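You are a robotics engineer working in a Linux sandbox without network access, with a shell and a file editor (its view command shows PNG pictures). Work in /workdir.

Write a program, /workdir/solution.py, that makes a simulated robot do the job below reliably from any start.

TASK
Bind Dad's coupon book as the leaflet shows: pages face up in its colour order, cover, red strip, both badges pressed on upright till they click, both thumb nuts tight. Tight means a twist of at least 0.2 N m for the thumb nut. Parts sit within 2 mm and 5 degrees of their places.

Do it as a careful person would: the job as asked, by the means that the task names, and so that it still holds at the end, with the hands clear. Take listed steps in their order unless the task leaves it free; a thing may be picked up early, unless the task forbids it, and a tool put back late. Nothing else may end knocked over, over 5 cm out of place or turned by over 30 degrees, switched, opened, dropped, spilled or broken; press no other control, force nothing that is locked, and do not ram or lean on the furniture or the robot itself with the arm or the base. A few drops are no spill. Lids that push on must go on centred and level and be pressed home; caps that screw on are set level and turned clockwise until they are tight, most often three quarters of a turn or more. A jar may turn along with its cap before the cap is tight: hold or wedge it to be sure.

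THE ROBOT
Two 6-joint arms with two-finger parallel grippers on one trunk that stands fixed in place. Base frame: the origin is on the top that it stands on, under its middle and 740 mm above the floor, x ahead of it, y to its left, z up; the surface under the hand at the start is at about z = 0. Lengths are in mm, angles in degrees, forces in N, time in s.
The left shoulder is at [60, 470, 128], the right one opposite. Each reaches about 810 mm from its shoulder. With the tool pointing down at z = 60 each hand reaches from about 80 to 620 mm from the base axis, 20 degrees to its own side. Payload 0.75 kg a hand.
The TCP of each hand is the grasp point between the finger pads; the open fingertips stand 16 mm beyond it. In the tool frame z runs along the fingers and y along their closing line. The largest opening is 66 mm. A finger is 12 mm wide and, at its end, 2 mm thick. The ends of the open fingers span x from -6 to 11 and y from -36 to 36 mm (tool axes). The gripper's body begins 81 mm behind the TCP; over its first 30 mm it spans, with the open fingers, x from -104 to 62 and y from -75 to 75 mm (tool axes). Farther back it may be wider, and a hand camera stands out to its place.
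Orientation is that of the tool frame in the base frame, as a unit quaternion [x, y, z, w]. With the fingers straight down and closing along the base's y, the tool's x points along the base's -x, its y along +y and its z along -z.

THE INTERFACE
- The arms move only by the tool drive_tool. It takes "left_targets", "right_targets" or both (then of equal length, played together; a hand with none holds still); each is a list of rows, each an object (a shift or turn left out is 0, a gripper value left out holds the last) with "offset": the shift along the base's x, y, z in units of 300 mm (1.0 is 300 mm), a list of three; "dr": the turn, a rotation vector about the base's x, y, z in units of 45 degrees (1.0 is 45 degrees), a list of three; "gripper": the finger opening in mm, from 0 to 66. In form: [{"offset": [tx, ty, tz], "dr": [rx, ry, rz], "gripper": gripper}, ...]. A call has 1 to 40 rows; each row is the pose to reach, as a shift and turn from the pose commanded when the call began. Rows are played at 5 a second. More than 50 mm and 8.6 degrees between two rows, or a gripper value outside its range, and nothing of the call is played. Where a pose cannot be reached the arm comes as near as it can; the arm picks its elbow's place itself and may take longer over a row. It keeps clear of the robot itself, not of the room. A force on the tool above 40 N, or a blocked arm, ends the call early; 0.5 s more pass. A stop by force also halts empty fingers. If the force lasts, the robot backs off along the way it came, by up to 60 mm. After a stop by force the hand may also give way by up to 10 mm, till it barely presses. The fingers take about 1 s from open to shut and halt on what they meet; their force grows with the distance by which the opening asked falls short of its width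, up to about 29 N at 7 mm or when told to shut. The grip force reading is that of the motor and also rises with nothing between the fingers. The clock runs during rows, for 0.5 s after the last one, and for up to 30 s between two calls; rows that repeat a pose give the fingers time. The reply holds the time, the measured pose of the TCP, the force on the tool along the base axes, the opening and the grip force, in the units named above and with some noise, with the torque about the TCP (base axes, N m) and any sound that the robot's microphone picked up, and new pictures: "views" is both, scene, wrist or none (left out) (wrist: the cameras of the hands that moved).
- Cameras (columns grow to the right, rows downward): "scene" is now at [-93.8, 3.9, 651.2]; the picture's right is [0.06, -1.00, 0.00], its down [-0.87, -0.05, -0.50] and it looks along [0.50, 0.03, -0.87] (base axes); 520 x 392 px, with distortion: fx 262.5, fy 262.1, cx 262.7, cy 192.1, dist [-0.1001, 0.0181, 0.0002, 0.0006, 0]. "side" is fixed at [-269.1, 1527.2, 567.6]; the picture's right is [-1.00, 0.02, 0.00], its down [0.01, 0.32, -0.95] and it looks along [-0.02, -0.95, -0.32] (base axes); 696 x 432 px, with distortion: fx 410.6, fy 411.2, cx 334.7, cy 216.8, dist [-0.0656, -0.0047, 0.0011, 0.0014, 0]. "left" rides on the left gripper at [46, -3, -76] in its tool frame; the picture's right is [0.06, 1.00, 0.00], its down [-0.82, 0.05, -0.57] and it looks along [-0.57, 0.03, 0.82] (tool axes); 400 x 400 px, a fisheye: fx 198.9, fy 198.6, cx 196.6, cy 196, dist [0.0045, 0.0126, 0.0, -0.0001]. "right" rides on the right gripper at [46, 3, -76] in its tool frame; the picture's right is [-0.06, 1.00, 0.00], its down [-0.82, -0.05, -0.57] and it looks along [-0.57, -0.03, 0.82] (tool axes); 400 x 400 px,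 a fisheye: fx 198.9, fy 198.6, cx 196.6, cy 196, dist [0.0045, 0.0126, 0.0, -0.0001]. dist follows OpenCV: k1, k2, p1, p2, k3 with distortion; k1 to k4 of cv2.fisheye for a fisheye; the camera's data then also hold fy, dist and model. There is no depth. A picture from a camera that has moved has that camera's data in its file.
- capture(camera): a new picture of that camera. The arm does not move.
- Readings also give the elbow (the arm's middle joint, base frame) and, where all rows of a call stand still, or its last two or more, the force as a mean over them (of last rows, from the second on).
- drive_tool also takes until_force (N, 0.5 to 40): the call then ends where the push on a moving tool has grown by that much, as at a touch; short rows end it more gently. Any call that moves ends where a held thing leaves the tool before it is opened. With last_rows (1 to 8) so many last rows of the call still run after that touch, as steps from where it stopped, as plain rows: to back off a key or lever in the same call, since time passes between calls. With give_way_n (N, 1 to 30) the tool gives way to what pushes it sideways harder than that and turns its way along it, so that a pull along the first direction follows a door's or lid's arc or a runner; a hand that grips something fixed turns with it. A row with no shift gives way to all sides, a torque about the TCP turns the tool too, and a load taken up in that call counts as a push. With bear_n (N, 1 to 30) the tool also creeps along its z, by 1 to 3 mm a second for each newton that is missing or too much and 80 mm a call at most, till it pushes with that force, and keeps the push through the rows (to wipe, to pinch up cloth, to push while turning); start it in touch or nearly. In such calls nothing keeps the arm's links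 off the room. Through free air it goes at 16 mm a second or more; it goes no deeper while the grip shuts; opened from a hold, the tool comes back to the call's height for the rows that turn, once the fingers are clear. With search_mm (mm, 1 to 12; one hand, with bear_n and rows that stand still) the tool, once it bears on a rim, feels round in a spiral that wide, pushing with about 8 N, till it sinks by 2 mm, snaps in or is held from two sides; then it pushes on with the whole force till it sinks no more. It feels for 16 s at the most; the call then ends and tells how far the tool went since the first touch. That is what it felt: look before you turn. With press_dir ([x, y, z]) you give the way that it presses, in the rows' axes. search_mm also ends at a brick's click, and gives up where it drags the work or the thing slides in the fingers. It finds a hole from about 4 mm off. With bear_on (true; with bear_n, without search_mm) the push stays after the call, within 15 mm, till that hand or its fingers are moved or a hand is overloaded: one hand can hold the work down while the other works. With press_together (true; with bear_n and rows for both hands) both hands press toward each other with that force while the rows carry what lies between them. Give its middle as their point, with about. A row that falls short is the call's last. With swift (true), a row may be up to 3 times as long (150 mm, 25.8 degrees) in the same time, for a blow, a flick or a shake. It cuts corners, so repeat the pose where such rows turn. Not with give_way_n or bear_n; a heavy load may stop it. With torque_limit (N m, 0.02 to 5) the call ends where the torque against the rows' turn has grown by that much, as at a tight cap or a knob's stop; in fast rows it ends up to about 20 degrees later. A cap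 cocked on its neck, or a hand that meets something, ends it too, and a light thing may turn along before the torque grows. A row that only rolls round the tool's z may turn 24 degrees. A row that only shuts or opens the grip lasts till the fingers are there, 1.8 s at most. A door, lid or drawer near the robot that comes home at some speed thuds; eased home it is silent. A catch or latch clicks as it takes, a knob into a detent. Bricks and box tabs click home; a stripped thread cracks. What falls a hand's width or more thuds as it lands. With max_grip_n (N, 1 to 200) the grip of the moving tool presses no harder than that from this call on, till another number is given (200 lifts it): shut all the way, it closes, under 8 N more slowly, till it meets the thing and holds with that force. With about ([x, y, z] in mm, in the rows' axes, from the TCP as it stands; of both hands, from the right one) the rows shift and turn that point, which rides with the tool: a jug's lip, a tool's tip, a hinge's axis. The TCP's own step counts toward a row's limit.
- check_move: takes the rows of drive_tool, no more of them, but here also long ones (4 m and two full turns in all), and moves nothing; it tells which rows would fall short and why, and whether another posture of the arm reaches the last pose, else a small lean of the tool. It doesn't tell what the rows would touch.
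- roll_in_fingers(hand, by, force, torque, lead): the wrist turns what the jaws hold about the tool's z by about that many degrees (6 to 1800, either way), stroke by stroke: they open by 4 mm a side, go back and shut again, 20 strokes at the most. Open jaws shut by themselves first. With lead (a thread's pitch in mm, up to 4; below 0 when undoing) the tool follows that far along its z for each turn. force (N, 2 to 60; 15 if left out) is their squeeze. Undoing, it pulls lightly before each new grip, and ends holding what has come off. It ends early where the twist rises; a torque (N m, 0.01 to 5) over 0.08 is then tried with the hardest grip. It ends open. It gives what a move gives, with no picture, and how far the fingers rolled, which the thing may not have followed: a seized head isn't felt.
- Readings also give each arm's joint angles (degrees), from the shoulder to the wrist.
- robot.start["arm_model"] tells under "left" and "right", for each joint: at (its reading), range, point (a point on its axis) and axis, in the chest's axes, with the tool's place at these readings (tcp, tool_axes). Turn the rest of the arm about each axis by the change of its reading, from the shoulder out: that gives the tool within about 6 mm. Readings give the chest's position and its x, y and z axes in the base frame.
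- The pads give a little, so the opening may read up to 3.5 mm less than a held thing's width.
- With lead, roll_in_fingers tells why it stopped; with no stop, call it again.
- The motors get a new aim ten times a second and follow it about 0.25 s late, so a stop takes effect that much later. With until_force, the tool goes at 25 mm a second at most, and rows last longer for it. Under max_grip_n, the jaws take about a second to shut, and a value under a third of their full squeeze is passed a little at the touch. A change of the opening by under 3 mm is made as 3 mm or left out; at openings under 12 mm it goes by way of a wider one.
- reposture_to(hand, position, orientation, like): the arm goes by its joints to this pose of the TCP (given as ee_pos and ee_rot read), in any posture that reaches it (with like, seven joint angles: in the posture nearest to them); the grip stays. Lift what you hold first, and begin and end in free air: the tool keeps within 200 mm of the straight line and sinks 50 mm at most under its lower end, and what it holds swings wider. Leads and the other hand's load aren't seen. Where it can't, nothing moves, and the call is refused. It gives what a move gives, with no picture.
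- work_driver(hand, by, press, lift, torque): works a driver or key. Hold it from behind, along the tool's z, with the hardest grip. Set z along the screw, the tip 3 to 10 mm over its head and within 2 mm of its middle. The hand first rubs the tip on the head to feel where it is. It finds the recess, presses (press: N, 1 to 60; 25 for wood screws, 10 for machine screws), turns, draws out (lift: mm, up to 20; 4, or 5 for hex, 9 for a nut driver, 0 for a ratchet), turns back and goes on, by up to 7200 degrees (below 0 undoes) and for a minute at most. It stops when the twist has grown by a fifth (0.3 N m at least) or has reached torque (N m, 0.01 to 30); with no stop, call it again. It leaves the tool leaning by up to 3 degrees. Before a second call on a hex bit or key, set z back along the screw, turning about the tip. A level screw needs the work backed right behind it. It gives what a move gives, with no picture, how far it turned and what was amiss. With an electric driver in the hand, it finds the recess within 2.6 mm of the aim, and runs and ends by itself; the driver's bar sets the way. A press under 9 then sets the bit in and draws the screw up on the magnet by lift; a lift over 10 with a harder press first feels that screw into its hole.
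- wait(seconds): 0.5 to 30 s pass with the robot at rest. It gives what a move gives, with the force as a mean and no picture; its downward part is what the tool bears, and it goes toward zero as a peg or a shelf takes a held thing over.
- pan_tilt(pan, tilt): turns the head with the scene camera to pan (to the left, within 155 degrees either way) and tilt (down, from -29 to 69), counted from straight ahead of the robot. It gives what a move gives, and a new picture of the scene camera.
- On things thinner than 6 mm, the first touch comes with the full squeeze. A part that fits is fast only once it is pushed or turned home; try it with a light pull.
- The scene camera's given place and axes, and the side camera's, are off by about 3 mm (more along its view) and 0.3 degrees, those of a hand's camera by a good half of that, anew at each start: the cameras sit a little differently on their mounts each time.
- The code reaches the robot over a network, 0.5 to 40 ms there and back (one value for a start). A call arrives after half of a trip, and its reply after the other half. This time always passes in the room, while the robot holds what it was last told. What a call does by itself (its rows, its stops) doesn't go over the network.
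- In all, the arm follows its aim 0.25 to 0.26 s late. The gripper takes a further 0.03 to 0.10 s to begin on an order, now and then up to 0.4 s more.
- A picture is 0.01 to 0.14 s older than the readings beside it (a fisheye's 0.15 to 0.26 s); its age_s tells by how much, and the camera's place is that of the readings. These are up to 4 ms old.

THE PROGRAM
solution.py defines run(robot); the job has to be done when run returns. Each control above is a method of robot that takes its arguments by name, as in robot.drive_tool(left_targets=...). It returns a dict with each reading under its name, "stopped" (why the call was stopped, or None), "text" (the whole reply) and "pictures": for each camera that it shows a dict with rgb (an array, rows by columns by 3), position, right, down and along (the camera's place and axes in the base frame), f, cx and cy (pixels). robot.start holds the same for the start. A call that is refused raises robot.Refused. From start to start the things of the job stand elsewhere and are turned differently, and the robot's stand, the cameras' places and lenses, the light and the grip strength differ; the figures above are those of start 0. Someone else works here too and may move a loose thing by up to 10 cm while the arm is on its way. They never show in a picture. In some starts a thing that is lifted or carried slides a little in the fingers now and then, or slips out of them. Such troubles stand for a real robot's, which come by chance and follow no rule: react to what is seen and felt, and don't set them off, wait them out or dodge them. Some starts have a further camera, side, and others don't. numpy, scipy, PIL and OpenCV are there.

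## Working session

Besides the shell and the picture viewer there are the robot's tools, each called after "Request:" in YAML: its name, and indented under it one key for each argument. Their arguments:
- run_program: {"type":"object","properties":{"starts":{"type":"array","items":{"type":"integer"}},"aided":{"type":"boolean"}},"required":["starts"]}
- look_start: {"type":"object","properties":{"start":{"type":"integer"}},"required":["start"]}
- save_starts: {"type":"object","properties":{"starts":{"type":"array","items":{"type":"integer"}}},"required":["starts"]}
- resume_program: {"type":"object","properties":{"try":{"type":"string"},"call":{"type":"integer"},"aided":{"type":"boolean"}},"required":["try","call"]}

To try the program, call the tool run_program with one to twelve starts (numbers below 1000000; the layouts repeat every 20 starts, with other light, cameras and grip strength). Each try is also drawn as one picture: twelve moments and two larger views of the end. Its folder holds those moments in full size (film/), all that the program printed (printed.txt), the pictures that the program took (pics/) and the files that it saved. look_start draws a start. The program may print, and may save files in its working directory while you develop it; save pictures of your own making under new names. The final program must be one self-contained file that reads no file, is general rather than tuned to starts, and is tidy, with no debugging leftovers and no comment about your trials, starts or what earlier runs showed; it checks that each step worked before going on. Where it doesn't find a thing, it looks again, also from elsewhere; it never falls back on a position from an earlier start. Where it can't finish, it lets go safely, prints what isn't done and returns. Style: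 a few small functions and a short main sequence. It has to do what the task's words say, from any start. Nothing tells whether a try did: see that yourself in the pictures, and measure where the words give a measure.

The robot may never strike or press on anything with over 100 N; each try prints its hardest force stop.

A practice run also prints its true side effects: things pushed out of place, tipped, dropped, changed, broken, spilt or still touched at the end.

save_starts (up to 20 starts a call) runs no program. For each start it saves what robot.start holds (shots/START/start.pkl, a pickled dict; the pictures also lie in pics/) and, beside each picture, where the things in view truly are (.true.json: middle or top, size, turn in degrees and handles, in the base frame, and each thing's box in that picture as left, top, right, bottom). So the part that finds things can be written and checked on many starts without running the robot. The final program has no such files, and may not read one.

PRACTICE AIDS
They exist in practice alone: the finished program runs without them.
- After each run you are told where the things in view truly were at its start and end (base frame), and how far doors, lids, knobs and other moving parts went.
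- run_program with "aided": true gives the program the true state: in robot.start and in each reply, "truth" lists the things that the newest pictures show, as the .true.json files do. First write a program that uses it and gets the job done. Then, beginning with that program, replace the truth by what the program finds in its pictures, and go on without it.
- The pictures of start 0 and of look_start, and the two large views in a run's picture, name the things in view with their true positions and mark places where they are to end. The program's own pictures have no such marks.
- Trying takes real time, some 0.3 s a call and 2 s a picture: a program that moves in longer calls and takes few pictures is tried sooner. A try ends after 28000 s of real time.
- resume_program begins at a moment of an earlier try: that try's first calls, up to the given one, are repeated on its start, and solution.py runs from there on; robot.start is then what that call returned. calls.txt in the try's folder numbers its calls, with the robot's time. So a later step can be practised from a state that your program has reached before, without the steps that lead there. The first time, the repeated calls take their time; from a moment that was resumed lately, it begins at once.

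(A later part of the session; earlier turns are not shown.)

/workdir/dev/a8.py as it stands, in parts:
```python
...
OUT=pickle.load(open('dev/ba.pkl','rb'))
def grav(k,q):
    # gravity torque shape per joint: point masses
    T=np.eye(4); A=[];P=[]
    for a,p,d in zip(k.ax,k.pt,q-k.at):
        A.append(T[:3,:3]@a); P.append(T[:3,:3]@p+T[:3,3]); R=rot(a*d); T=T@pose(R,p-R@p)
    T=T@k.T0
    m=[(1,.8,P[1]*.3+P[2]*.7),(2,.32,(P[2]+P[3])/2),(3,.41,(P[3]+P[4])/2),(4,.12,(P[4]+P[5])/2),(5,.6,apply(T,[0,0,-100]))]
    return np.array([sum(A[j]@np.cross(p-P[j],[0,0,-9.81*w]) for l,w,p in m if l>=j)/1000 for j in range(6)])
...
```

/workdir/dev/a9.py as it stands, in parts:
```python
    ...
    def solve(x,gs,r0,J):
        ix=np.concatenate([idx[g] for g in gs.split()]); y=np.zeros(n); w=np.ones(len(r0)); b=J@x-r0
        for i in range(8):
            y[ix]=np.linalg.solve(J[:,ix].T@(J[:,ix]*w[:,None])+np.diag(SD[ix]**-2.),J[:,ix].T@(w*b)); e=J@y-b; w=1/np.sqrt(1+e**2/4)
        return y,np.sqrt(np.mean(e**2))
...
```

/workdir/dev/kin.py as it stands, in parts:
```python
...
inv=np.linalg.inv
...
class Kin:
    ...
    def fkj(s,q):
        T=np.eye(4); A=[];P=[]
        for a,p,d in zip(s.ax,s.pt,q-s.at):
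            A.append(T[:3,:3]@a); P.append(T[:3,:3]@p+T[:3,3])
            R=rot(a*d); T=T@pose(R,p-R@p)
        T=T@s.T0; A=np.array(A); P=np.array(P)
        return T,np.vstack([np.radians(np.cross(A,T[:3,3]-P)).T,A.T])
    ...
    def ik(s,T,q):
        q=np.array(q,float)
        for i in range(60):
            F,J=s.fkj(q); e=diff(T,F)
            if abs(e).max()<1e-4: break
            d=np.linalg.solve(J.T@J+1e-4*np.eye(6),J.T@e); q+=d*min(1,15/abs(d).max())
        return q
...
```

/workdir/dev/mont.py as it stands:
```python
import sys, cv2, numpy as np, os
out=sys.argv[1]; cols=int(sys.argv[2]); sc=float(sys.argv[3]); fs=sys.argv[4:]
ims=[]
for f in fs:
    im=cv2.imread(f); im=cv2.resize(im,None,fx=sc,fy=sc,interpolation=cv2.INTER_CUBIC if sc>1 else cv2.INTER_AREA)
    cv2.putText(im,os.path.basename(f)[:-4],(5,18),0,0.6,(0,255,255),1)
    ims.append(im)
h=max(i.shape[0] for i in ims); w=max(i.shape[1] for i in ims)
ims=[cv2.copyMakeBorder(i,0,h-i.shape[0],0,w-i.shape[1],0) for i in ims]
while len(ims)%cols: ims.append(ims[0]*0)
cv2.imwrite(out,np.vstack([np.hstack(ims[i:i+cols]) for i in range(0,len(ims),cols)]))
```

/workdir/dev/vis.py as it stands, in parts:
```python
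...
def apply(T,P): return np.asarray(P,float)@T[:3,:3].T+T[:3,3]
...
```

```bash
cd /workdir; python3 -c "
import json,glob,numpy as np
for s in range(20):
    t=json.load(open(glob.glob(f'shots/{s}/pics/*scene.true.json')[0])); t=t if isinstance(t,list) else t['things']
    b=[x for x in t if x['name']=='book back board'][0]
    c=np.array(b['centre']); a=np.radians(b['yaw']); R=np.array([[np.cos(a),-np.sin(a)],[np.sin(a),np.cos(a)]])
    P=np.array([c[:2]+R@np.array(p) for p in [(-6,0),(-51,20),(39,20),(-60,-12),(48,-12)]])
    tr=[(x['name'][:4],x['centre'][:2],x['yaw']) for x in t if 'tray' in x['name']]
    print(s,b['centre'],b['yaw'],'L',np.hypot(P[:,0]-60,P[:,1]-470).round(),'R',np.hypot(P[:,0]-60,P[:,1]+470).round(),tr)
"
```

```text
0 [318.0, 81.0, 23.0] -31.0 L [461. 412. 495. 419. 515.] R [609. 635. 626. 606. 593.] [('cove', [355.0, -230.0], -90.0), ('page', [341.0, 360.0], -88.0)]
1 [250.0, -65.0, 23.0] -1.0 L [566. 533. 564. 561. 597.] R [445. 448. 482. 415. 459.] [('cove', [341.0, -274.0], -89.0), ('page', [335.0, 288.0], -91.0)]
2 [274.0, -1.0, 23.0] 42.0 L [519. 517. 487. 550. 517.] R [510. 478. 559. 456. 556.] [('page', [355.0, 320.0], -90.0), ('cove', [347.0, -279.0], -89.0)]
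3 [239.0, 31.0, 23.0] -15.0 L [470. 428. 484. 451. 514.] R [532. 550. 556. 519. 526.] [('page', [340.0, 333.0], -93.0), ('cove', [346.0, -270.0], -89.0)]
4 [269.0, 91.0, 23.0] 26.0 L [433. 413. 417. 446. 450.] R [594. 578. 641. 548. 627.] [('cove', [351.0, -264.0], -91.0), ('page', [355.0, 323.0], -90.0)]
5 [269.0, -111.0, 23.0] 163.0 L [621. 665. 612. 646. 580.] R [417. 411. 388. 444. 419.] [('cove', [357.0, -381.0], -90.0), ('page', [352.0, 227.0], -87.0)]
6 [280.0, 50.0, 23.0] 152.0 L [479. 528. 455. 519. 428.] R [564. 542. 550. 575. 583.] [('cove', [355.0, -280.0], -90.0), ('page', [341.0, 304.0], -88.0)]
7 [305.0, -111.0, 23.0] 139.0 L [636. 685. 605. 680. 582.] R [434. 412. 421. 444. 455.] [('cove', [351.0, -383.0], -91.0), ('page', [333.0, 214.0], -100.0)]
8 [377.0, 4.0, 23.0] -47.0 L [558. 510. 600. 507. 613.] R [572. 603. 582. 576. 549.] [('page', [329.0, 313.0], -97.0), ('cove', [355.0, -280.0], -90.0)]
9 [321.0, 70.0, 23.0] -154.0 L [478. 506. 494. 477. 462.] R [604. 629. 557. 655. 571.] [('cove', [355.0, -280.0], -90.0), ('page', [355.0, 320.0], -90.0)]
10 [363.0, 99.0, 23.0] 11.0 L [476. 439. 482. 465. 514.] R [641. 630. 685. 599. 667.] [('page', [333.0, 365.0], -100.0), ('cove', [355.0, -230.0], -90.0)]
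11 [297.0, -17.0, 23.0] -172.0 L [543. 578. 550. 552. 517.] R [515. 527. 473. 558. 495.] [('page', [343.0, 313.0], -87.0), ('cove', [355.0, -280.0], -90.0)]
12 [282.0, 6.0, 23.0] 163.0 L [518. 564. 504. 549. 474.] R [526. 515. 501. 549. 533.] [('cove', [355.0, -280.0], -90.0), ('page', [339.0, 307.0], -91.0)]
13 [322.0, -12.0, 23.0] -81.0 L [543. 508. 592. 488. 590.] R [532. 580. 511. 569. 483.] [('cove', [347.0, -275.0], -91.0), ('page', [339.0, 299.0], -92.0)]
14 [372.0, 36.0, 23.0] -176.0 L [538. 579. 533. 559. 500.] R [598. 610. 556. 641. 578.] [('page', [332.0, 287.0], -98.0), ('cove', [339.0, -265.0], -90.0)]
15 [289.0, -46.0, 23.0] -78.0 L [559. 520. 607. 503. 609.] R [486. 534. 467. 522. 438.] [('page', [347.0, 225.0], -88.0), ('cove', [355.0, -380.0], -90.0)]
16 [316.0, 37.0, 23.0] 163.0 L [507. 555. 489. 541. 460.] R [569. 560. 543. 593. 574.] [('cove', [355.0, -280.0], -90.0), ('page', [352.0, 322.0], -89.0)]
17 [380.0, 48.0, 23.0] 25.0 L [528. 501. 520. 532. 553.] R [604. 579. 652. 553. 643.] [('page', [333.0, 321.0], -96.0), ('cove', [331.0, -275.0], -93.0)]
18 [389.0, 1.0, 23.0] -127.0 L [571. 579. 605. 546. 578.] R [581. 625. 535. 635. 527.] [('cove', [355.0, -280.0], -90.0), ('page', [348.0, 326.0], -93.0)]
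19 [336.0, 13.0, 23.0] 132.0 L [540. 588. 500. 591. 484.] R [554. 523. 551. 552. 584.] [('page', [353.0, 306.0], -91.0), ('cove', [355.0, -280.0], -90.0)]
```

```bash
cd /workdir; cat > dev/b1.py <<'EOF'
from a8 import *
for s,(am,W,R) in OUT.items():
  for h in('left','right'):
    k=Kin({'arm_model':am},h); A=[r for r in R if r['h']==h]
    Q=np.array([k.ik(r['T'],r['q']) for r in A]); C=np.array([r['qc'] for r in A])
    X=[];Y=[]
    for i in range(1,len(A)):
        T,J=k.fkj(Q[i]); B=np.eye(6); B[3:,3:]=T[:3,:3]
        X.append(np.c_[np.diag(np.tanh((C[i]-C[i-1])/1.5)),np.diag(grav(k,Q[i]))[:,1:5],np.linalg.solve(J,B)]); Y.append(C[i]-Q[i])
    X=np.vstack(X);Y=np.concatenate(Y); w=np.ones(len(Y))
    for it in range(10):
        x=np.linalg.lstsq(X*w[:,None],Y*w,rcond=None)[0]; e=X@x-Y; w=1/np.sqrt(1+(e/.15)**2)
    print(s,h,'drag',x[:6],'grav',x[6:10],'off',x[10:],'res',1.48*np.median(abs(e.reshape(-1,6)),0))
k=Kin({'arm_model':am},'left'); print(apply(inv(k.T0),k.pt), k.ax@k.T0[:3,:3]); print(k.pt,k.rng, grav(k,Q[0]))
EOF
python3 dev/b1.py; python3 dev/mont.py v/a.png 3 1.3 $(ls runs/004_start1/pics/*left.png | sed -n '3p;10p;25p') $(ls runs/004_start1/pics/*right.png | sed -n '3p;12p;28p')
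```

```text
0 left drag [0.16 0.68 0.52 0.22 0.22 0.17] grav [-0.13 -0.16 -0.44  0.47] off [-0.33  0.27 -5.88 -0.72  0.69 -0.03] res [0.11 0.27 0.12 0.14 0.19 0.12]
0 right drag [0.07 0.78 0.5  0.21 0.14 0.2 ] grav [-0.16 -0.15  1.03 -2.03] off [  1.33   0.74 -10.02   1.07   0.59   0.09] res [0.15 0.22 0.23 0.15 0.21 0.22]
1 left drag [0.07 0.65 0.51 0.18 0.2  0.25] grav [-0.19 -0.03 -1.03  1.81] off [ 0.3  -0.76 -7.66 -0.76  0.87  0.04] res [0.16 0.18 0.23 0.1  0.12 0.15]
1 right drag [0.11 0.74 0.38 0.11 0.22 0.2 ] grav [-0.17 -0.13 -2.09  1.07] off [ 0.19  0.2  -7.83  0.72  0.84  0.01] res [0.15 0.29 0.32 0.09 0.17 0.16]
2 left drag [0.14 0.7  0.39 0.22 0.08 0.22] grav [-0.16 -0.14  0.37 -1.59] off [-0.33  0.17 -7.7  -0.73  0.87  0.08] res [0.1  0.26 0.26 0.11 0.17 0.14]
2 right drag [0.11 0.68 0.54 0.08 0.31 0.22] grav [-0.12 -0.12 -1.92  1.18] off [-0.18 -0.63 -6.65  0.86  0.72 -0.07] res [0.11 0.3  0.25 0.14 0.2  0.15]
3 left drag [0.12 0.73 0.53 0.21 0.03 0.13] grav [-0.17 -0.13  0.03 -2.92] off [-0.11 -0.39 -6.82 -0.8   0.7   0.02] res [0.15 0.24 0.29 0.11 0.18 0.16]
3 right drag [0.11 0.63 0.71 0.1  0.21 0.22] grav [-0.12 -0.24 -1.77 -0.34] off [-0.43  0.06 -8.76  1.12  0.6  -0.06] res [0.13 0.35 0.38 0.16 0.16 0.13]
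[[ 248.63  296.93  177.63]
 [ 249.1   297.58  129.64]
 [ 190.84  228.46 -162.62]
 [  63.58   76.18 -187.36]
 [  -0.05    0.04 -199.73]
 [   0.03    0.    -95.01]] [[-0.01 -0.01  1.  ]
 [-0.77  0.64  0.  ]
 [-0.77  0.64  0.  ]
 [ 0.64  0.76  0.12]
 [-0.77  0.64  0.  ]
 [-0.    0.   -1.  ]]
[[ 60.  470.   80. ]
 [ 60.  470.  128. ]
 [120.9 396.7 418.7]
 [247.9 243.7 440.1]
 [311.4 167.2 450.8]
 [310.3 168.6 346.1]] [[-175.  175.]
 [-104.   70.]
 [   2.  178.]
 [-175.  175.]
 [-105.  126.]
 [-175.  175.]] [ 0.    3.45  3.12 -0.01  0.01  0.  ]
```

View /workdir/v/a.png

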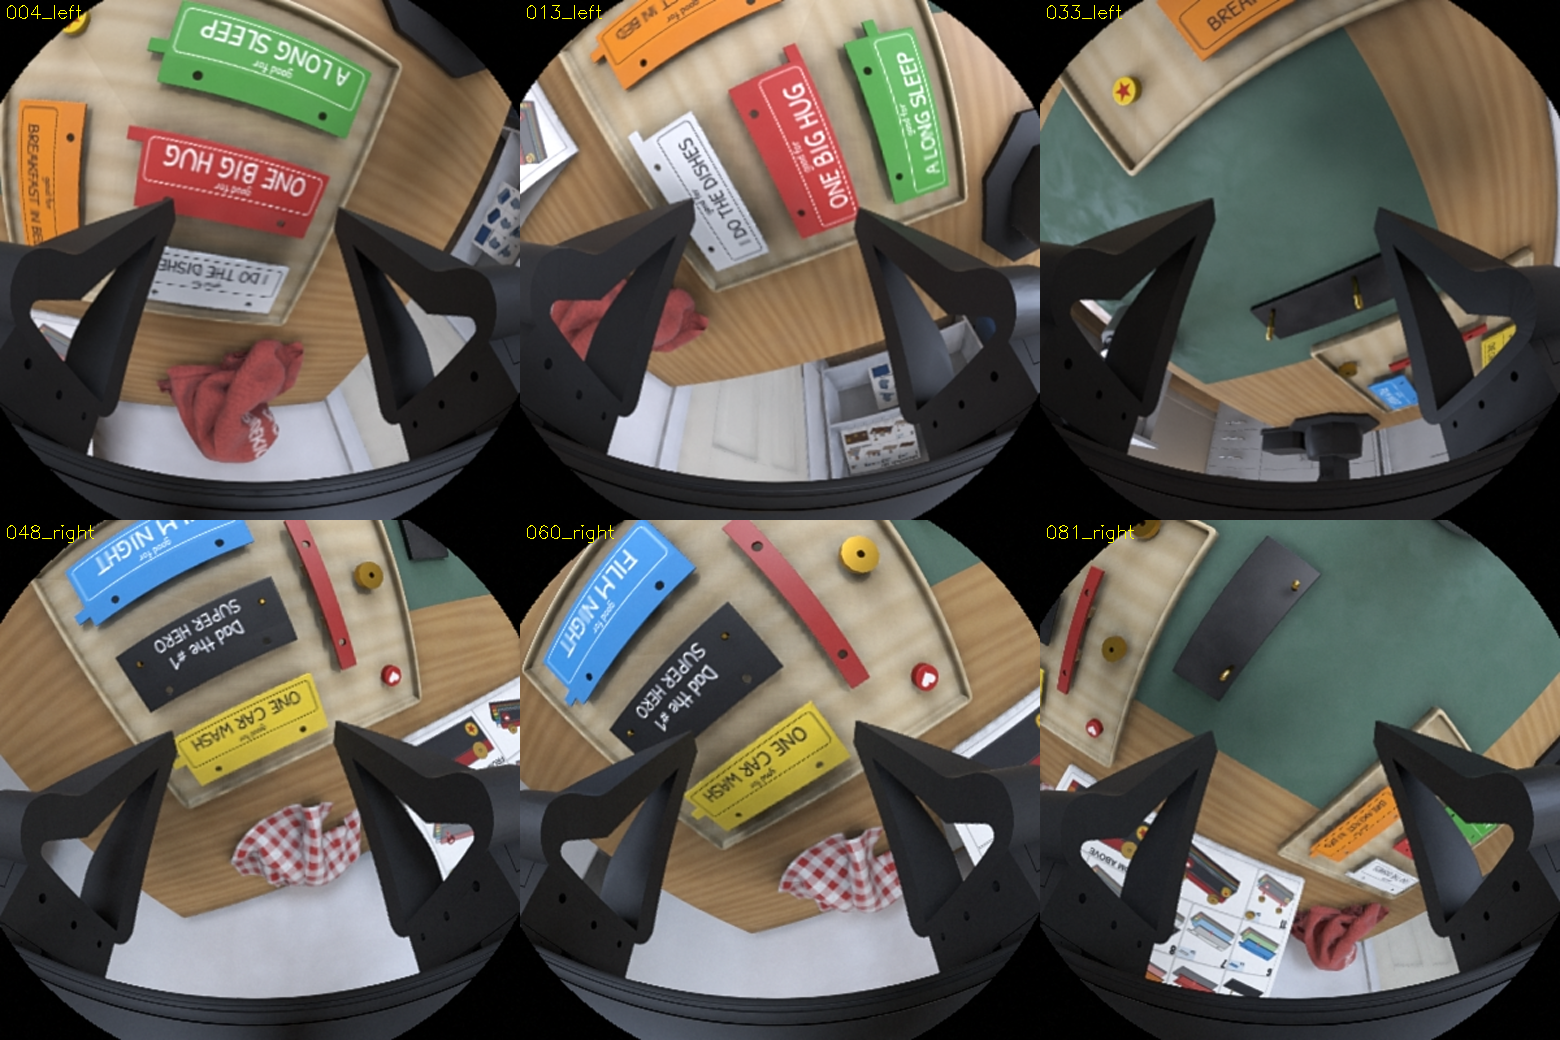

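```bash
mkdir -p /workdir/src; cd /workdir; cat > src/p1.py <<'EOF'
"""Bind the coupon book: six pages, cover, strip, two badges and two thumb nuts.

The head camera finds the flat parts. Each arm then works out its own errors from
hand-camera pictures of them, and measures every part again before, while and after
it handles it. Poses are 4x4 matrices in the base frame, in mm and degrees. A part's
pose is that of the middle of its top face, a hand's that of its fingertips, z up.
"""
from dataclasses import dataclass

import cv2
import numpy as np
from numpy.linalg import inv, norm
from scipy.spatial.transform import Rotation


class Trouble(Exception):
    """A step did not work."""


# ---------------------------------------------------------------- geometry

def pose(six):
    """Pose(s) from a shift and a rotation vector."""
    six = np.array(six, float)
    matrix = np.tile(np.eye(4), six.shape[:-1] + (1, 1))
    matrix[..., :3, :3] = Rotation.from_rotvec(six[..., 3:], degrees=True).as_matrix()
    matrix[..., :3, 3] = six[..., :3]
    return matrix


def at(x=0, y=0, z=0, yaw=0):
    return pose([x, y, z, 0, 0, yaw])


def gap(to, start):
    """Shift and rotation vector that lead from one pose to another."""
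    turn = Rotation.from_matrix((to @ inv(start))[..., :3, :3]).as_rotvec(degrees=True)
    return np.concatenate([to[..., :3, 3] - start[..., :3, 3], turn], -1)


def yaw_of(place):
    return np.degrees(np.arctan2(place[1, 0], place[0, 0]))


def carry(place, points):
    return np.asarray(points, float) @ place[:3, :3].T + place[:3, 3]


def unit(vectors):
    return vectors / norm(vectors, axis=-1, keepdims=True)


def adjust(errors, values, spread, scales):
    """Robust least squares, for values that are expected within spread of zero."""
    prior = np.asarray(spread, float) ** -2
    for scale in scales:
        now = errors(values)
        slope = np.array([errors(values + step) - now for step in np.eye(len(values)) / 1e3]) * 1e3
        weighted = slope / (1 + (now / scale) ** 2)
        values = values - np.linalg.solve(weighted @ slope.T + np.diag(prior),
                                          weighted @ now + prior * values)
    return values


# ------------------------------------------------------------------- parts

def rectangle(length, width):
    return np.array([(-1, -1), (1, -1), (1, 1), (-1, 1)]) * (length / 2, width / 2)


def rosette(radii):
    """Polygon with corners at these distances from its middle, the first one upward."""
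    angle = np.linspace(0, 2 * np.pi, len(radii), endpoint=False)
    return np.c_[-np.sin(angle), np.cos(angle)] * np.array(radii)[:, None]


STAR = rosette([8, 3.3] * 5)
HEART = np.array([(0, -6.5), (6, 0.5), (7, 3), (6, 5.5), (3.5, 6.5), (1.3, 5.6), (0, 4),
                  (-1.3, 5.6), (-3.5, 6.5), (-6, 5.5), (-7, 3), (-6, 0.5)])


@dataclass(eq=False)
class Part:
    name: str
    thickness: float
    shapes: list                # (colour, polygon): the top face, then the mark on it
    rests: tuple                # heights of what it may lie on while it is loose
    place: np.ndarray = None    # where it was last seen

    @property
    def size(self):
        return np.ptp(self.shapes[0][1], axis=0)

    @property
    def small(self):
        return self.size[0] < 50


PAGE_ORDER = "red", "orange", "yellow", "green", "blue", "white"
TABLE, TRAY, RACK = 0, 6, 18


def make_parts():
    board = Part("back board", 7, [("black", rectangle(152, 58))], (TABLE,))
    leaves = [Part(c + " page", 3, [(c, rectangle(140, 58))], (RACK,)) for c in PAGE_ORDER]
    leaves += [Part("cover", 3, [("black", rectangle(140, 58))], (RACK,)),
               Part("strip", 5, [("red", rectangle(140, 16))], (RACK,))]
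    badges = [Part("star badge", 9, [("yellow", rosette([11] * 36)), ("red", STAR)], (TRAY, TABLE)),
              Part("heart badge", 9, [("red", rosette([11] * 36)), ("white", HEART)], (TRAY, TABLE))]
    nuts = [Part(name, 14, [("brass", rosette([13] * 36)), ("black", rosette([2.6] * 12))],
                 (TRAY, TABLE)) for name in ("first thumb nut", "second thumb nut")]
    return board, leaves, badges, nuts


EOF
cat > src/p2.py <<'EOF'
# ------------------------------------------------------------------ vision

# log(red / green), log(blue / green) and log(brightness) of the things on the table
COLOURS = {
    "red": [(0.84, 0, 4.4), (1.05, 0.03, 4.2)], "orange": [(0.47, -0.83, 4.5)],
    "yellow": [(0.11, -0.95, 4.65)], "green": [(-0.54, -0.59, 4.5)], "blue": [(-0.61, 0.4, 4.8)],
    "white": [(-0.02, 0.06, 5.15)], "black": [(-0.02, 0.08, 3.8), (0, 0.1, 4.3)],
    "brass": [(0.23, -0.8, 4.1)], "mat": [(-0.25, -0.07, 4.35)],
    "wood": [(0.1, -0.18, 4.8), (0.12, -0.22, 4.2), (0.25, -0.38, 4.7)],
}


def likeness(rgb, colour):
    """From 1 where pixels clearly have this colour to -1 where they clearly have another."""
    log = np.log(np.maximum(rgb, 0) + 10)
    tone = np.stack([log[..., 0] - log[..., 1], log[..., 2] - log[..., 1], log.mean(-1)], -1)
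    alike = (colour, "yellow", "orange") if colour == "brass" else (colour, "brass")
    own, other = (np.min([norm((tone - sample) * (1, 1, 0.3), axis=-1)
                          for name in names for sample in COLOURS[name]], 0)
                  for names in ([colour], set(COLOURS) - set(alike)))
    return np.clip(3 * (other - own) / (other + own), -1, 1)


@dataclass
class View:
    """A picture, the pose of its camera, and which of its pixels show the room."""
    picture: dict
    camera: np.ndarray
    clear: np.ndarray
    joints: np.ndarray = None

    def pixels(self, points):
        return project(self.picture, carry(inv(self.camera), points))

    def sample(self, pixels):
        u, v = np.moveaxis(pixels.astype(np.float32), -1, 0)
        return (cv2.remap(self.picture["rgb"].astype(np.float32), u, v, cv2.INTER_CUBIC),
                cv2.remap(self.clear, u, v, cv2.INTER_NEAREST))


def project(picture, points):
    """Pixels of points that are given in the camera's frame."""
    off_axis, k = norm(points[..., :2], axis=-1, keepdims=True) + 1e-9, picture["dist"]
    r = np.arctan2(off_axis, points[..., 2:])
    if picture["model"] != "fisheye":
        r = np.tan(r)
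    bent = points[..., :2] / off_axis * (r + k[0] * r ** 3 + k[1] * r ** 5)
    return bent * (picture["f"], picture["fy"]) + (picture["cx"], picture["cy"])


def camera_of(picture):
    axes = np.array([picture["right"], picture["down"], picture["along"]]).T
    return pose([*picture["position"], *Rotation.from_matrix(axes).as_rotvec(degrees=True)])


def grid(reach, step):
    """Points that cover a square round the origin, as rows and columns."""
    ticks = np.arange(-(reach // step), reach // step + 1) * step
    return np.stack([*np.meshgrid(ticks, ticks), np.zeros((len(ticks),) * 2)], -1)


def stencil(polygon, yaw, reach, step):
    """Weights that add up what is inside a polygon and take off what is just outside it."""
    inside = np.zeros(grid(reach, step).shape[:2], np.uint8)
    corners = polygon @ at(yaw=yaw)[:2, :2].T / step + len(inside) // 2
    cv2.fillPoly(inside, [np.round(corners * 16).astype(np.int32)], 1, shift=4)
    outside = cv2.dilate(inside, np.ones((7, 7))) - inside
    return (inside / inside.sum() - outside / outside.sum()).astype(np.float32) / 2


def spot(view, part, near, reach):
    """The score (1 at best) and rough pose of what looks most like the part near a pose."""
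    step, half = (1, 18) if part.small else (2, 90)
    points = grid(reach + half, step)
    rgb, clear = view.sample(view.pixels(carry(near, points)))
    maps = [(likeness(rgb, colour) * clear).astype(np.float32) for colour, _ in part.shapes]
    matches = []
    for yaw in range(-180, 180, 12) if part.small else range(-90, 90, 5):
        scores = np.mean([cv2.matchTemplate(plane, stencil(polygon, yaw, half, step), cv2.TM_CCORR)
                          for plane, (_, polygon) in zip(maps, part.shapes)], 0)
        _, score, _, (column, row) = cv2.minMaxLoc(scores)
        matches.append((score, *points[row + half // step, column + half // step], yaw))
    score, *where = max(matches)
    return score, near @ at(*where)


def rim(polygon):
    """Points along a polygon, and its outward direction at each."""
    points, outward = [], []
    for start, side in zip(polygon, np.roll(polygon, -1, 0) - polygon):
        count = int(norm(side) / 2.5) + 1
        points += [(*(start + side * (i + 0.5) / count), 0) for i in range(count)]
        outward += [(side[1], -side[0], 0)] * count
    return np.array(points), unit(np.array(outward))


def cross_edge(view, colour, points, outward, reach):
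    """Look up to reach pixels to both sides of an expected edge for the end of a colour.

    Gives the lines found as (a, b, c) with a u + b v = c, c being NaN where there
    is no edge, and which of the points are in view.
    """
    pixels = view.pixels(points)
    along = unit(view.pixels(points + np.cross(outward, (0, 0, 0.1))) - pixels)
    across = along[:, ::-1] * (1, -1)
    steps = np.arange(-reach - 2, reach + 2.1, 0.25)
    path = pixels[:, None] + across[:, None] * steps[:, None]
    rgb = np.mean([view.sample(path + along[:, None] * side)[0] for side in (-1, 0, 1)], 0)
    rough = steps[np.cumsum(likeness(rgb, colour), 1).argmax(1)]
    slope = np.pad(norm(rgb[:, 6:] - rgb[:, :-6], axis=2), ((0, 0), (3, 3)))
    peak = (slope * (abs(steps - rough[:, None]) <= 1)).argmax(1).clip(1, len(steps) - 2)
    before, top, after = (slope[np.arange(len(peak)), peak + i] for i in (-1, 0, 1))
    fine = steps[peak] + (before - after) / (before - 2 * top + after - 1e-6) / 8
    fine[(abs(rough) >= reach) | (top < np.maximum(before, after)) | (top < 10)] = np.nan
    return np.c_[across, (pixels * across).sum(1) + fine], view.sample(path)[1].all(1)


def trace(view, part, place, reach):
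    """The part's edges that should show: rows of a point on the part and the line found."""
    rows = []
    for index, (colour, polygon) in enumerate(part.shapes):
        points, outward = rim(polygon)
        lines, shown = cross_edge(view, colour, carry(place, points), outward @ place[:3, :3].T, reach)
        if index == 0:  # the top's edge is crisp only where the side below it is hidden
            shown &= (((inv(place) @ view.camera)[:3, 3] - points) * outward).sum(1) < 0
        rows.append(np.c_[points, lines][shown])
    return np.vstack(rows)


def misses(view, place, edges):
    """By how many pixels the edges of a part at this place miss those that were traced."""
    pixels = view.pixels(carry(place, edges[:, :3]))
    return np.nan_to_num((pixels * edges[:, 3:5]).sum(1) - edges[:, 5], nan=100)


def refine(view, part, guess, spread):
    """Fit the part's edges to the picture. Gives the share of them that fit, and the pose."""
    change = np.zeros(6)
    for reach in (4, 3, 2, 2) if part.small else (9, 5, 3, 2):
        edges = trace(view, part, guess @ pose(change), reach)
        change = adjust(lambda six: misses(view, guess @ pose(six), edges),
                        change, spread, (reach, reach / 2, reach / 4))
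    place = guess @ pose(change)
    return (abs(misses(view, place, edges)) < 1).sum() / max(len(edges), 30), place


EOF
cat > dev/build.sh <<'EOF'
#!/bin/bash
# usage: build.sh [extra dev files]  -> solution.py
cd /workdir; cat src/p?.py > dev/core.py; cat dev/core.py "$@" > solution.py
EOF
chmod +x dev/build.sh; cat src/p?.py > dev/core.py
cat > dev/t1.py <<'EOF'
from core import *
import pickle,time
np.set_printoptions(precision=2,suppress=True,linewidth=200)
for s in range(4):
    st,L=pickle.load(open(f'runs/004_start{s}/log.pkl','rb'))
    pic=[l for l in L if l['tag']=='scene'][0]['r']['pictures']['scene']
    v=View(pic,camera_of(pic),np.zeros(pic['rgb'].shape[:2],np.uint8))
    cv2.fillPoly(v.clear,[v.pixels(carry(at(340,0),rim(rectangle(420,1200))[0])).astype(np.int32)],1)
    board,leaves,badges,nuts=make_parts(); t0=time.time()
    for p,t in zip([board]+leaves+[badges[0],nuts[0],badges[1],nuts[1]],st['truth']):
        sc,T=spot(v,p,at(340,0,p.rests[0]+p.thickness),550)
        print(s,p.name,round(sc,2),T[:2,3]-t['centre'][:2],round((yaw_of(T)-t['yaw']+90)%180-90))
        cv2.fillPoly(v.clear,[v.pixels(carry(T,rim(p.shapes[0][1])[0])).round().astype(np.int32)],0)
    print(time.time()-t0)
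EOF
python3 dev/t1.py
```

```text
0 back board 0.88 [-2.  3.] 1
0 red page 0.81 [-3.  4.] -2
0 orange page 0.8 [-6. -1.] 3
0 yellow page 0.83 [-1. 11.] 0
0 green page 0.8 [-3.  5.] -2
0 blue page 0.88 [-1. 11.] 0
0 white page 0.67 [-3.  6.] 3
0 cover 0.82 [-3.  5.] 0
0 strip 0.83 [-1.  6.] 0
0 star badge 0.34 [-2.  0.] -80
0 first thumb nut 0.42 [-3.  9.] -68
0 heart badge 0.34 [-4.  6.] 6
0 second thumb nut 0.38 [-3.  5.] 30
13.994567155838013
1 back board 0.82 [0. 5.] 1
1 red page 0.81 [-2. 10.] 1
1 orange page 0.79 [-3.  1.] 1
1 yellow page 0.83 [-1.  9.] -1
1 green page 0.78 [-2. 11.] 1
1 blue page 0.86 [-1.  9.] -1
1 white page 0.5 [-5. 13.] -4
1 cover 0.8 [-2.  5.] -1
1 strip 0.78 [0. 4.] -1
1 star badge 0.3 [-2.  4.] 43
1 first thumb nut 0.36 [-2.  6.] -9
1 heart badge 0.32 [-2.  6.] 5
1 second thumb nut 0.34 [-1.  7.] 29
13.131502151489258
2 back board 0.86 [-6. -3.] -2
2 red page 0.83 [-7. -2.] 0
2 orange page 0.8 [-9. -9.] 0
2 yellow page 0.85 [-9.  3.] -1
2 green page 0.8 [-5.  0.] 0
2 blue page 0.88 [-7.  3.] -1
2 white page 0.6 [-5.  0.] 0
2 cover 0.79 [-9. -2.] -1
2 strip 0.85 [-8. -3.] -1
2 star badge 0.35 [-7. -6.] 54
2 first thumb nut 0.43 [-8.  2.] -87
2 heart badge 0.35 [-8. -2.] 5
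2 second thumb nut 0.39 [-7. -1.] 29
13.34958529472351
3 back board 0.84 [1. 1.] 0
3 red page 0.77 [-2.  3.] -2
3 orange page 0.83 [-6. -2.] 3
3 yellow page 0.77 [-1.  7.] -1
3 green page 0.78 [-3.  3.] 3
3 blue page 0.83 [1. 7.] -1
3 white page 0.77 [-2.  4.] 3
3 cover 0.8 [-1.  1.] -1
3 strip 0.84 [1. 2.] -1
3 star badge 0.27 [-3. -3.] -15
3 first thumb nut 0.4 [-2.  7.] -78
3 heart badge 0.3 [-3.  4.] 17
3 second thumb nut 0.39 [-1.  4.] 29
13.166815996170044
```

```bash
cd /workdir; cat > src/p3.py <<'EOF'
# -------------------------------------------------------------------- arms

REAL_JOINTS = [0, 1, 3, 4, 5, 6]
TIPS = pose([0, 0, 16, 0, 180, 0])                    # the hand's frame in the tool's
DRAG = np.array([0.11, 0.7, 0.5, 0.18, 0.2, 0.2])     # how far friction holds each joint back
RUN_UP = np.array([1.2, -1.8, -1.6, 2, 2, 2])         # the joints' way into an exact stop
FINGER = np.array([(-13, -2, -1), (3, -2, -1), (-13, 4, -1), (-26, 22, 51),
                   (-33, 60, 71), (28, -2, 66), (28, 0, 91), (28, 60, 91)])
# Likely size of an arm's errors: its stand, its joints' zeros, their sag, its camera's mount
ERROR_SPREAD = np.array([[6, 6, 6, 0.5, 0.5, 0.5], [3] * 6, [0.05, 0.3, 0.3, 0.05, 0.2, 0.05],
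                         [2, 2, 3, 0.25, 0.25, 0.25]])
CRUISE = 85


class Arm:
    """One arm with its gripper and camera, and a model of where they truly are."""

    def __init__(self, robot, hand):
        self.robot, self.hand, self.side = robot, hand, 1 if hand == "left" else -1
        model, chest = robot.start["arm_model"][hand], np.array(robot.start["chest position"])
        self.zero, self.range, points, axes = (np.array(model[key], float)[REAL_JOINTS]
                                               for key in ("at", "range", "point", "axis"))
        self.shoulder = points[1] + chest
        self.twists = np.zeros((6, 4, 4))
        self.twists[:, :3, :3] = np.cross(np.eye(3), unit(axes)[:, None])
        self.twists[:, :3, 3] = np.cross(points + chest, unit(axes))
        turn = Rotation.from_matrix(np.transpose(model["tool_axes"]))
        self.home = pose([*(model["tcp"] + chest), *turn.as_rotvec(degrees=True)]) @ TIPS
        self.errors, self.drag = np.zeros((4, 6)), np.zeros(6)
        self.read(robot.start)
        self.mount = inv(self.place) @ camera_of(robot.start["pictures"][hand])

    def nominal(self, joints):
        """The hand's pose as the robot reads it."""
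        place = np.eye(4)
        for twist, angle in zip(self.twists, np.radians(joints - self.zero).T[..., None, None]):
            place = place @ (np.eye(4) + np.sin(angle) * twist + (1 - np.cos(angle)) * twist @ twist)
        return place @ self.home

    def actual(self, joints):
        """The hand's pose with the arm's errors."""
        stand, zeros, sag, _ = self.errors
        return pose(stand) @ self.nominal(joints + zeros + sag * (80 - joints[..., 2:3]) / 40)

    def solve(self, target, joints, model):
        """The joint angles near the given ones that bring the hand to a pose, or None."""
        for _ in range(30):
            error = gap(target, model(joints + np.eye(7, 6, -1) / 1e3))
            if abs(error[0]).max() < 1e-3:
                return joints
            step = np.linalg.lstsq((error[0] - error[1:]).T * 1e3, error[0], rcond=None)[0]
            joints = joints + step * min(1, 15 / abs(step).max())
        return None

    def joints_for(self, target):
        """The joint angles for a pose with the fingers about down, or None if out of reach."""
        x, y, _ = target[:3, 3] - self.shoulder
        swing = np.degrees(np.arctan2(-self.side * y, x))
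        roll = (swing + self.side * yaw_of(target) + 180) % 360 - 180
        joints = self.solve(target, np.array([swing, 10, 80, 0, 90, roll]), self.actual)
        inside = joints is not None and np.all(joints == joints.clip(*(self.range + (4, -4)).T))
        return joints if inside else None

    def read(self, reply):
        self.reply, self.opening = reply, reply[self.hand + "_opening"]
        turn = Rotation.from_quat(reply[self.hand + "_ee_rot"]).as_rotvec(degrees=True)
        coarse = np.array(reply[self.hand + "_joint angles"])[REAL_JOINTS]
        fine = self.solve(pose([*reply[self.hand + "_ee_pos"], *turn]) @ TIPS, coarse, self.nominal)
        self.joints = coarse if fine is None else fine

    @property
    def place(self):
        return self.actual(self.joints)

    def camera(self, joints):
        return self.actual(joints) @ self.mount @ pose(self.errors[3])

    def look(self):
        """Take a picture, with the fingers and the lens's rim masked out."""
        self.read(self.robot.capture(camera=self.hand))
        picture = self.reply["pictures"][self.hand]
        view = View(picture, self.camera(self.joints), np.zeros(picture["rgb"].shape[:2], np.uint8),
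                    self.joints)
        cv2.circle(view.clear, (round(picture["cx"]), round(picture["cy"])), 214, 1, -1)
        for side in (1, -1):
            finger = carry(self.place, (FINGER + (0, self.opening / 2, 0)) * (1, side, 1))
            cv2.fillConvexPoly(view.clear, cv2.convexHull(view.pixels(finger).astype(np.int32)), 0)
        return view

    def play(self, path, gripper=None, **options):
        """Lead the joints along a path, aiming ahead of each by its drag."""
        for first in range(0, len(path), 40):
            start, last, rows = self.nominal(self.joints + self.drag) @ inv(TIPS), self.joints, []
            for joints in path[first:first + 40]:
                self.drag, last = np.clip(self.drag + 2 * (joints - last), -DRAG, DRAG), joints
                step = gap(self.nominal(joints + self.drag) @ inv(TIPS), start)
                rows.append({"offset": list(step[:3] / 300), "dr": list(step[3:] / 45)})
            if gripper is not None:
                rows[0]["gripper"] = gripper
            self.read(self.robot.drive_tool(**{self.hand + "_targets": rows}, **options))
            if self.reply["stopped"]:
                return

    def line(self, start, target, stride):
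        """Joint angles along a straight way of the hand, with the wrist kept in its range."""
        end = self.joints_for(target)
        if end is None:
            raise Trouble(f"{target[:3, 3].round()} is out of the {self.hand} arm's reach")
        origin = self.actual(start)[:3, 3]
        swing = max(abs(end - start).max(), abs((end - start) @ (1, 0, 0, 0, 0, -1)))
        count = int(max(norm(target[:3, 3] - origin) / stride, swing / 7)) + 1
        path = []
        for share in np.arange(1, count + 1) / count:
            joints = start + share * (end - start)
            place = self.actual(joints)
            place[:3, 3] = origin + share * (target[:3, 3] - origin)
            path.append(self.solve(place, joints, self.actual))
        return path

    def move(self, *targets, stride=22, **options):
        path = [self.joints]
        for target in targets:
            path += self.line(path[-1], target, stride)
        self.play(path[1:] + path[-1:] * 2, **options)

    def travel(self, target, **options):
        """Go to a pose by a way that is above everything on the table."""
        ends = [at(z=max(0, CRUISE - place[2, 3])) @ place for place in (self.place, target)]
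        self.move(*ends, target, **options)

    def settle(self, target, within):
        """Stop exactly at a pose. Joints that stick make no small steps, so each try has a run-up."""
        self.move(target)
        for attempt in range(12):
            self.play([self.joints_for(target) + RUN_UP * share
                       for share in (0.5, 1, 1, 0.6, 0.35, 0.2, 0.1, 0.04, 0, 0, 0)])
            x, y, z, *turn = gap(target, self.place)
            if norm([x, y, z / 5, turn[2] * 0.8]) < within * (1 + attempt / 8):
                return
        raise Trouble(f"the {self.hand} hand does not come to rest where it should")

    def grip(self, opening, force=200):
        self.play([self.joints] * 4, gripper=opening, max_grip_n=force)

    def park(self):
        self.travel(at(*self.shoulder[:2], 214) @ at(240), gripper=66)


EOF
cat > src/p4.py <<'EOF'
# ----------------------------------------------------------- finding things

LYING = np.array([5, 5, 1, 0.3, 0.3, 10])       # leeway of a pose that is being refined
UNSURE = np.array([20, 20, 20, 6, 6, 10])
PADS = np.array([(x, y, 0) for x in (-8, -6, -4) for y in (-33, 33)])


def calibrate(arm, views, parts):
    """Fit the arm's errors so that its views agree on the parts and on the open fingertips."""
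    sightings = []
    for view in views:
        for index, part in enumerate(parts):
            if norm(part.place[:2, 3] - view.camera[:2, 3]) < 240:
                share, place = refine(view, part, spot(view, part, part.place, 70)[1], UNSURE)
                if share > 0.7:
                    sightings.append((view, index, trace(view, part, place, 2)))
        hand = arm.actual(view.joints)
        inward = unit(PADS * (0, -1, 0)) @ hand[:3, :3].T
        sightings.append((view, None, np.c_[PADS, cross_edge(view, "black", carry(hand, PADS), inward, 9)[0]]))

    def errors(values):
        arm.errors = values[:24].reshape(4, 6)
        places = [part.place @ at(*shift) for part, shift in zip(parts, values[24:].reshape(-1, 4))]
        for view in views:
            view.camera = arm.camera(view.joints)
        return np.concatenate([misses(view, arm.actual(view.joints) if index is None else places[index], edges)
                               for view, index, edges in sightings])

    spread = np.r_[ERROR_SPREAD.ravel(), (8, 8, 0.1, 3) * len(parts)]
    values = adjust(errors, 0 * spread, spread, (30, 20, 10, 5, 3, 2, 1, 1, 0.5, 0.5))
    return errors(values), sightings, values
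EOF
cat src/p?.py > dev/core.py
cat > dev/off.py <<'EOF'
from core import *
import pickle,time
np.set_printoptions(precision=2,suppress=True,linewidth=200)
class Fake:
    def __init__(s,start): s.start=start
    def capture(s,camera): return s.next
def setup(s):
    st,L=pickle.load(open(f'runs/004_start{s}/log.pkl','rb'))
    board,leaves,badges,nuts=make_parts(); parts=[board]+leaves+[badges[0],nuts[0],badges[1],nuts[1]]
    for p,t in zip(parts,st['truth']):
        p.place=at(*t['centre'][:2],t['foot_top_z'][0]+p.thickness,t['yaw'])@at(-6*('page' in p.name))
    rb=Fake(st); out=[]
    for h in('left','right'):
        A=Arm(rb,h); V=[]
        for l in L:
            if l['tag']=='cal' and l['h']==h: rb.next=l['r']; V.append(A.look())
        out.append((A,V))
    return parts,out
EOF
cat > dev/t2.py <<'EOF'
from off import *
E={}
for s in range(4):
    parts,out=setup(s)
    for A,V in out:
        t0=time.time(); e,S,val=calibrate(A,V,parts[:9]); E[s,A.hand]=A.errors.copy()
        print(s,A.hand,len(V),len(S),'med',np.median(abs(e)).round(2),'in',(abs(e)<1).mean().round(2),round(time.time()-t0,1),A.errors[:3].ravel(),'\n    cam',(TIPS@A.mount@pose(A.errors[3]))[:3,3],A.errors[3,3:],'pads',np.median([misses(v,A.actual(v.joints),x) for v,i,x in S if i is None],0),'board z',val[26])
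pickle.dump(E,open('dev/E.pkl','wb'))
EOF
python3 dev/t2.py
```

```text
0 left 32 94 med 0.21 in 0.89 18.8 [-3.32 -0.85 -1.08  0.41  0.12  0.14  1.51  0.65 -0.77 -3.5  -1.02 -1.15 -0.   -0.04  0.    0.02  0.02 -0.05] 
    cam [ 45.45  -4.36 -76.23] [-0.09 -0.06 -0.04] pads [  0.13 100.     0.06 100.     0.23 100.  ] board z 0.023589417111785797
0 right 32 105 med 0.19 in 0.91 18.3 [ 0.12  1.12  0.78 -0.09 -0.53  0.03  0.5   0.42  0.46 -1.73 -0.84  5.52  0.01  0.01 -0.05  0.03  0.09 -0.03] 
    cam [ 46.72   1.33 -76.18] [-0.29  0.07  0.07] pads [100.   100.     0.03 100.   100.     0.05] board z 0.01287009805168914
1 left 32 91 med 0.17 in 0.91 17.4 [-0.78  0.32  0.85  0.03  0.19  0.05 -0.03 -0.24  0.17  0.53 -0.72 -2.8   0.    0.08 -0.01 -0.01 -0.03 -0.  ] 
    cam [ 47.8   -2.65 -76.5 ] [-0.16 -0.01  0.05] pads [100. 100. 100. 100. 100. 100.] board z 0.0038638408461851913
1 right 32 117 med 0.18 in 0.88 19.3 [-1.68 -0.42 -0.25 -0.03 -0.42 -0.1  -0.08  0.49 -0.27  0.72 -0.78  1.84  0.05 -0.06 -0.07 -0.04  0.08 -0.02] 
    cam [ 49.58   3.59 -77.56] [-0.29  0.11  0.03] pads [100.   100.   100.    51.56 100.   100.  ] board z 0.09853628640534473
2 left 32 88 med 0.2 in 0.9 17.1 [ 1.57 -0.3   2.31  0.1   0.06 -0.09 -0.15  0.08  0.52  0.09  0.13  0.65 -0.03 -0.11  0.24 -0.02 -0.25 -0.02] 
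    cam [ 46.52  -4.38 -77.74] [-0.34  0.    0.05] pads [  0.34   0.34 100.     0.34   0.32   0.19] board z 0.014959284839352983
2 right 32 111 med 0.21 in 0.88 17.2 [-5.32 -0.17 -1.35 -0.18  0.31 -0.25  1.77 -0.1  -0.59 -3.4  -2.04 -1.96  0.01  0.02 -0.13 -0.04  0.19 -0.02] 
    cam [ 46.37   2.51 -79.01] [-0.31 -0.02 -0.08] pads [100. 100. 100. 100. 100. 100.] board z 0.014034121484955184
3 left 32 84 med 0.21 in 0.9 15.2 [ 0.57  0.31  2.14 -0.07  0.42 -0.02 -0.44 -0.15 -0.14  1.37  0.53 -4.16 -0.01  0.18 -0.11 -0.01 -0.03 -0.01] 
    cam [ 45.93  -3.59 -78.17] [ 0.06 -0.   -0.02] pads [ 50.08  50.16  50.14 100.   100.   100.  ] board z -0.004027890710389583
3 right 32 116 med 0.24 in 0.84 17.8 [ 3.05 -0.3  -0.29  0.13 -0.38  0.15 -0.9   0.36 -0.34  1.32  2.29  0.09 -0.03 -0.05 -0.01 -0.07 -0.   -0.04] 
    cam [ 46.76   3.18 -77.06] [-0.24  0.14 -0.  ] pads [100.     2.92   0.12 100.   100.   100.  ] board z 0.026182969054368396
```

```bash
cd /workdir; cat >> dev/off.py <<'EOF'
def cal(s):
    parts,out=setup(s); E=pickle.load(open('dev/E.pkl','rb'))
    for A,V in out:
        A.errors=E[s,A.hand]
        for v in V: v.camera=A.camera(v.joints)
    return parts,out
def save(rows,name='v/a.png'): cv2.imwrite(name,np.vstack([np.hstack(r) for r in rows]).clip(0,255).astype(np.uint8)[:,:,::-1])
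EOF
cat > dev/t3.py <<'EOF'
from off import *
rows=[]
for s in range(4):
    parts,out=cal(s); row=[]
    for A,V in out:
        im=np.median([v.picture['rgb'] for v in V],0); v=V[0]; H=A.actual(v.joints)
        for sd in(1,-1):
            P=v.pixels(carry(H,[(x,33*sd,0) for x in(-11,-6,0,6)]+[(0,33*sd,16)])); c=P[1].round().astype(int)
            cr=cv2.resize(255*(im[c[1]-20:c[1]+30,c[0]-22:c[0]+22]/255)**.6,None,fx=7,fy=7,interpolation=cv2.INTER_CUBIC)
            for p in P: cv2.circle(cr,tuple(((p-c+[22.5,20.5])*7).astype(int)),2,(255,0,0),-1)
            row.append(cr)
        print(im[c[1],c[0]+5],im[c[1],c[0]-5])
    rows.append(row)
save(rows[:3])
EOF
python3 dev/t3.py
```

```text
[104.   93.5  79. ] [32.5 29.  30. ]
[ 93. 104.  82.] [33.  34.  36.5]
[118.5 112.5  92. ] [41.  36.5 35. ]
[ 92.5 100.   86. ] [40.  41.  42.5]
[121.  99.  86.] [35.5 33.5 33.5]
[106.  103.5  70.5] [33.5 34.  34. ]
[94.5 83.  69.5] [32. 28. 26.]
[71.5 74.  60.5] [31.  28.5 27. ]
```

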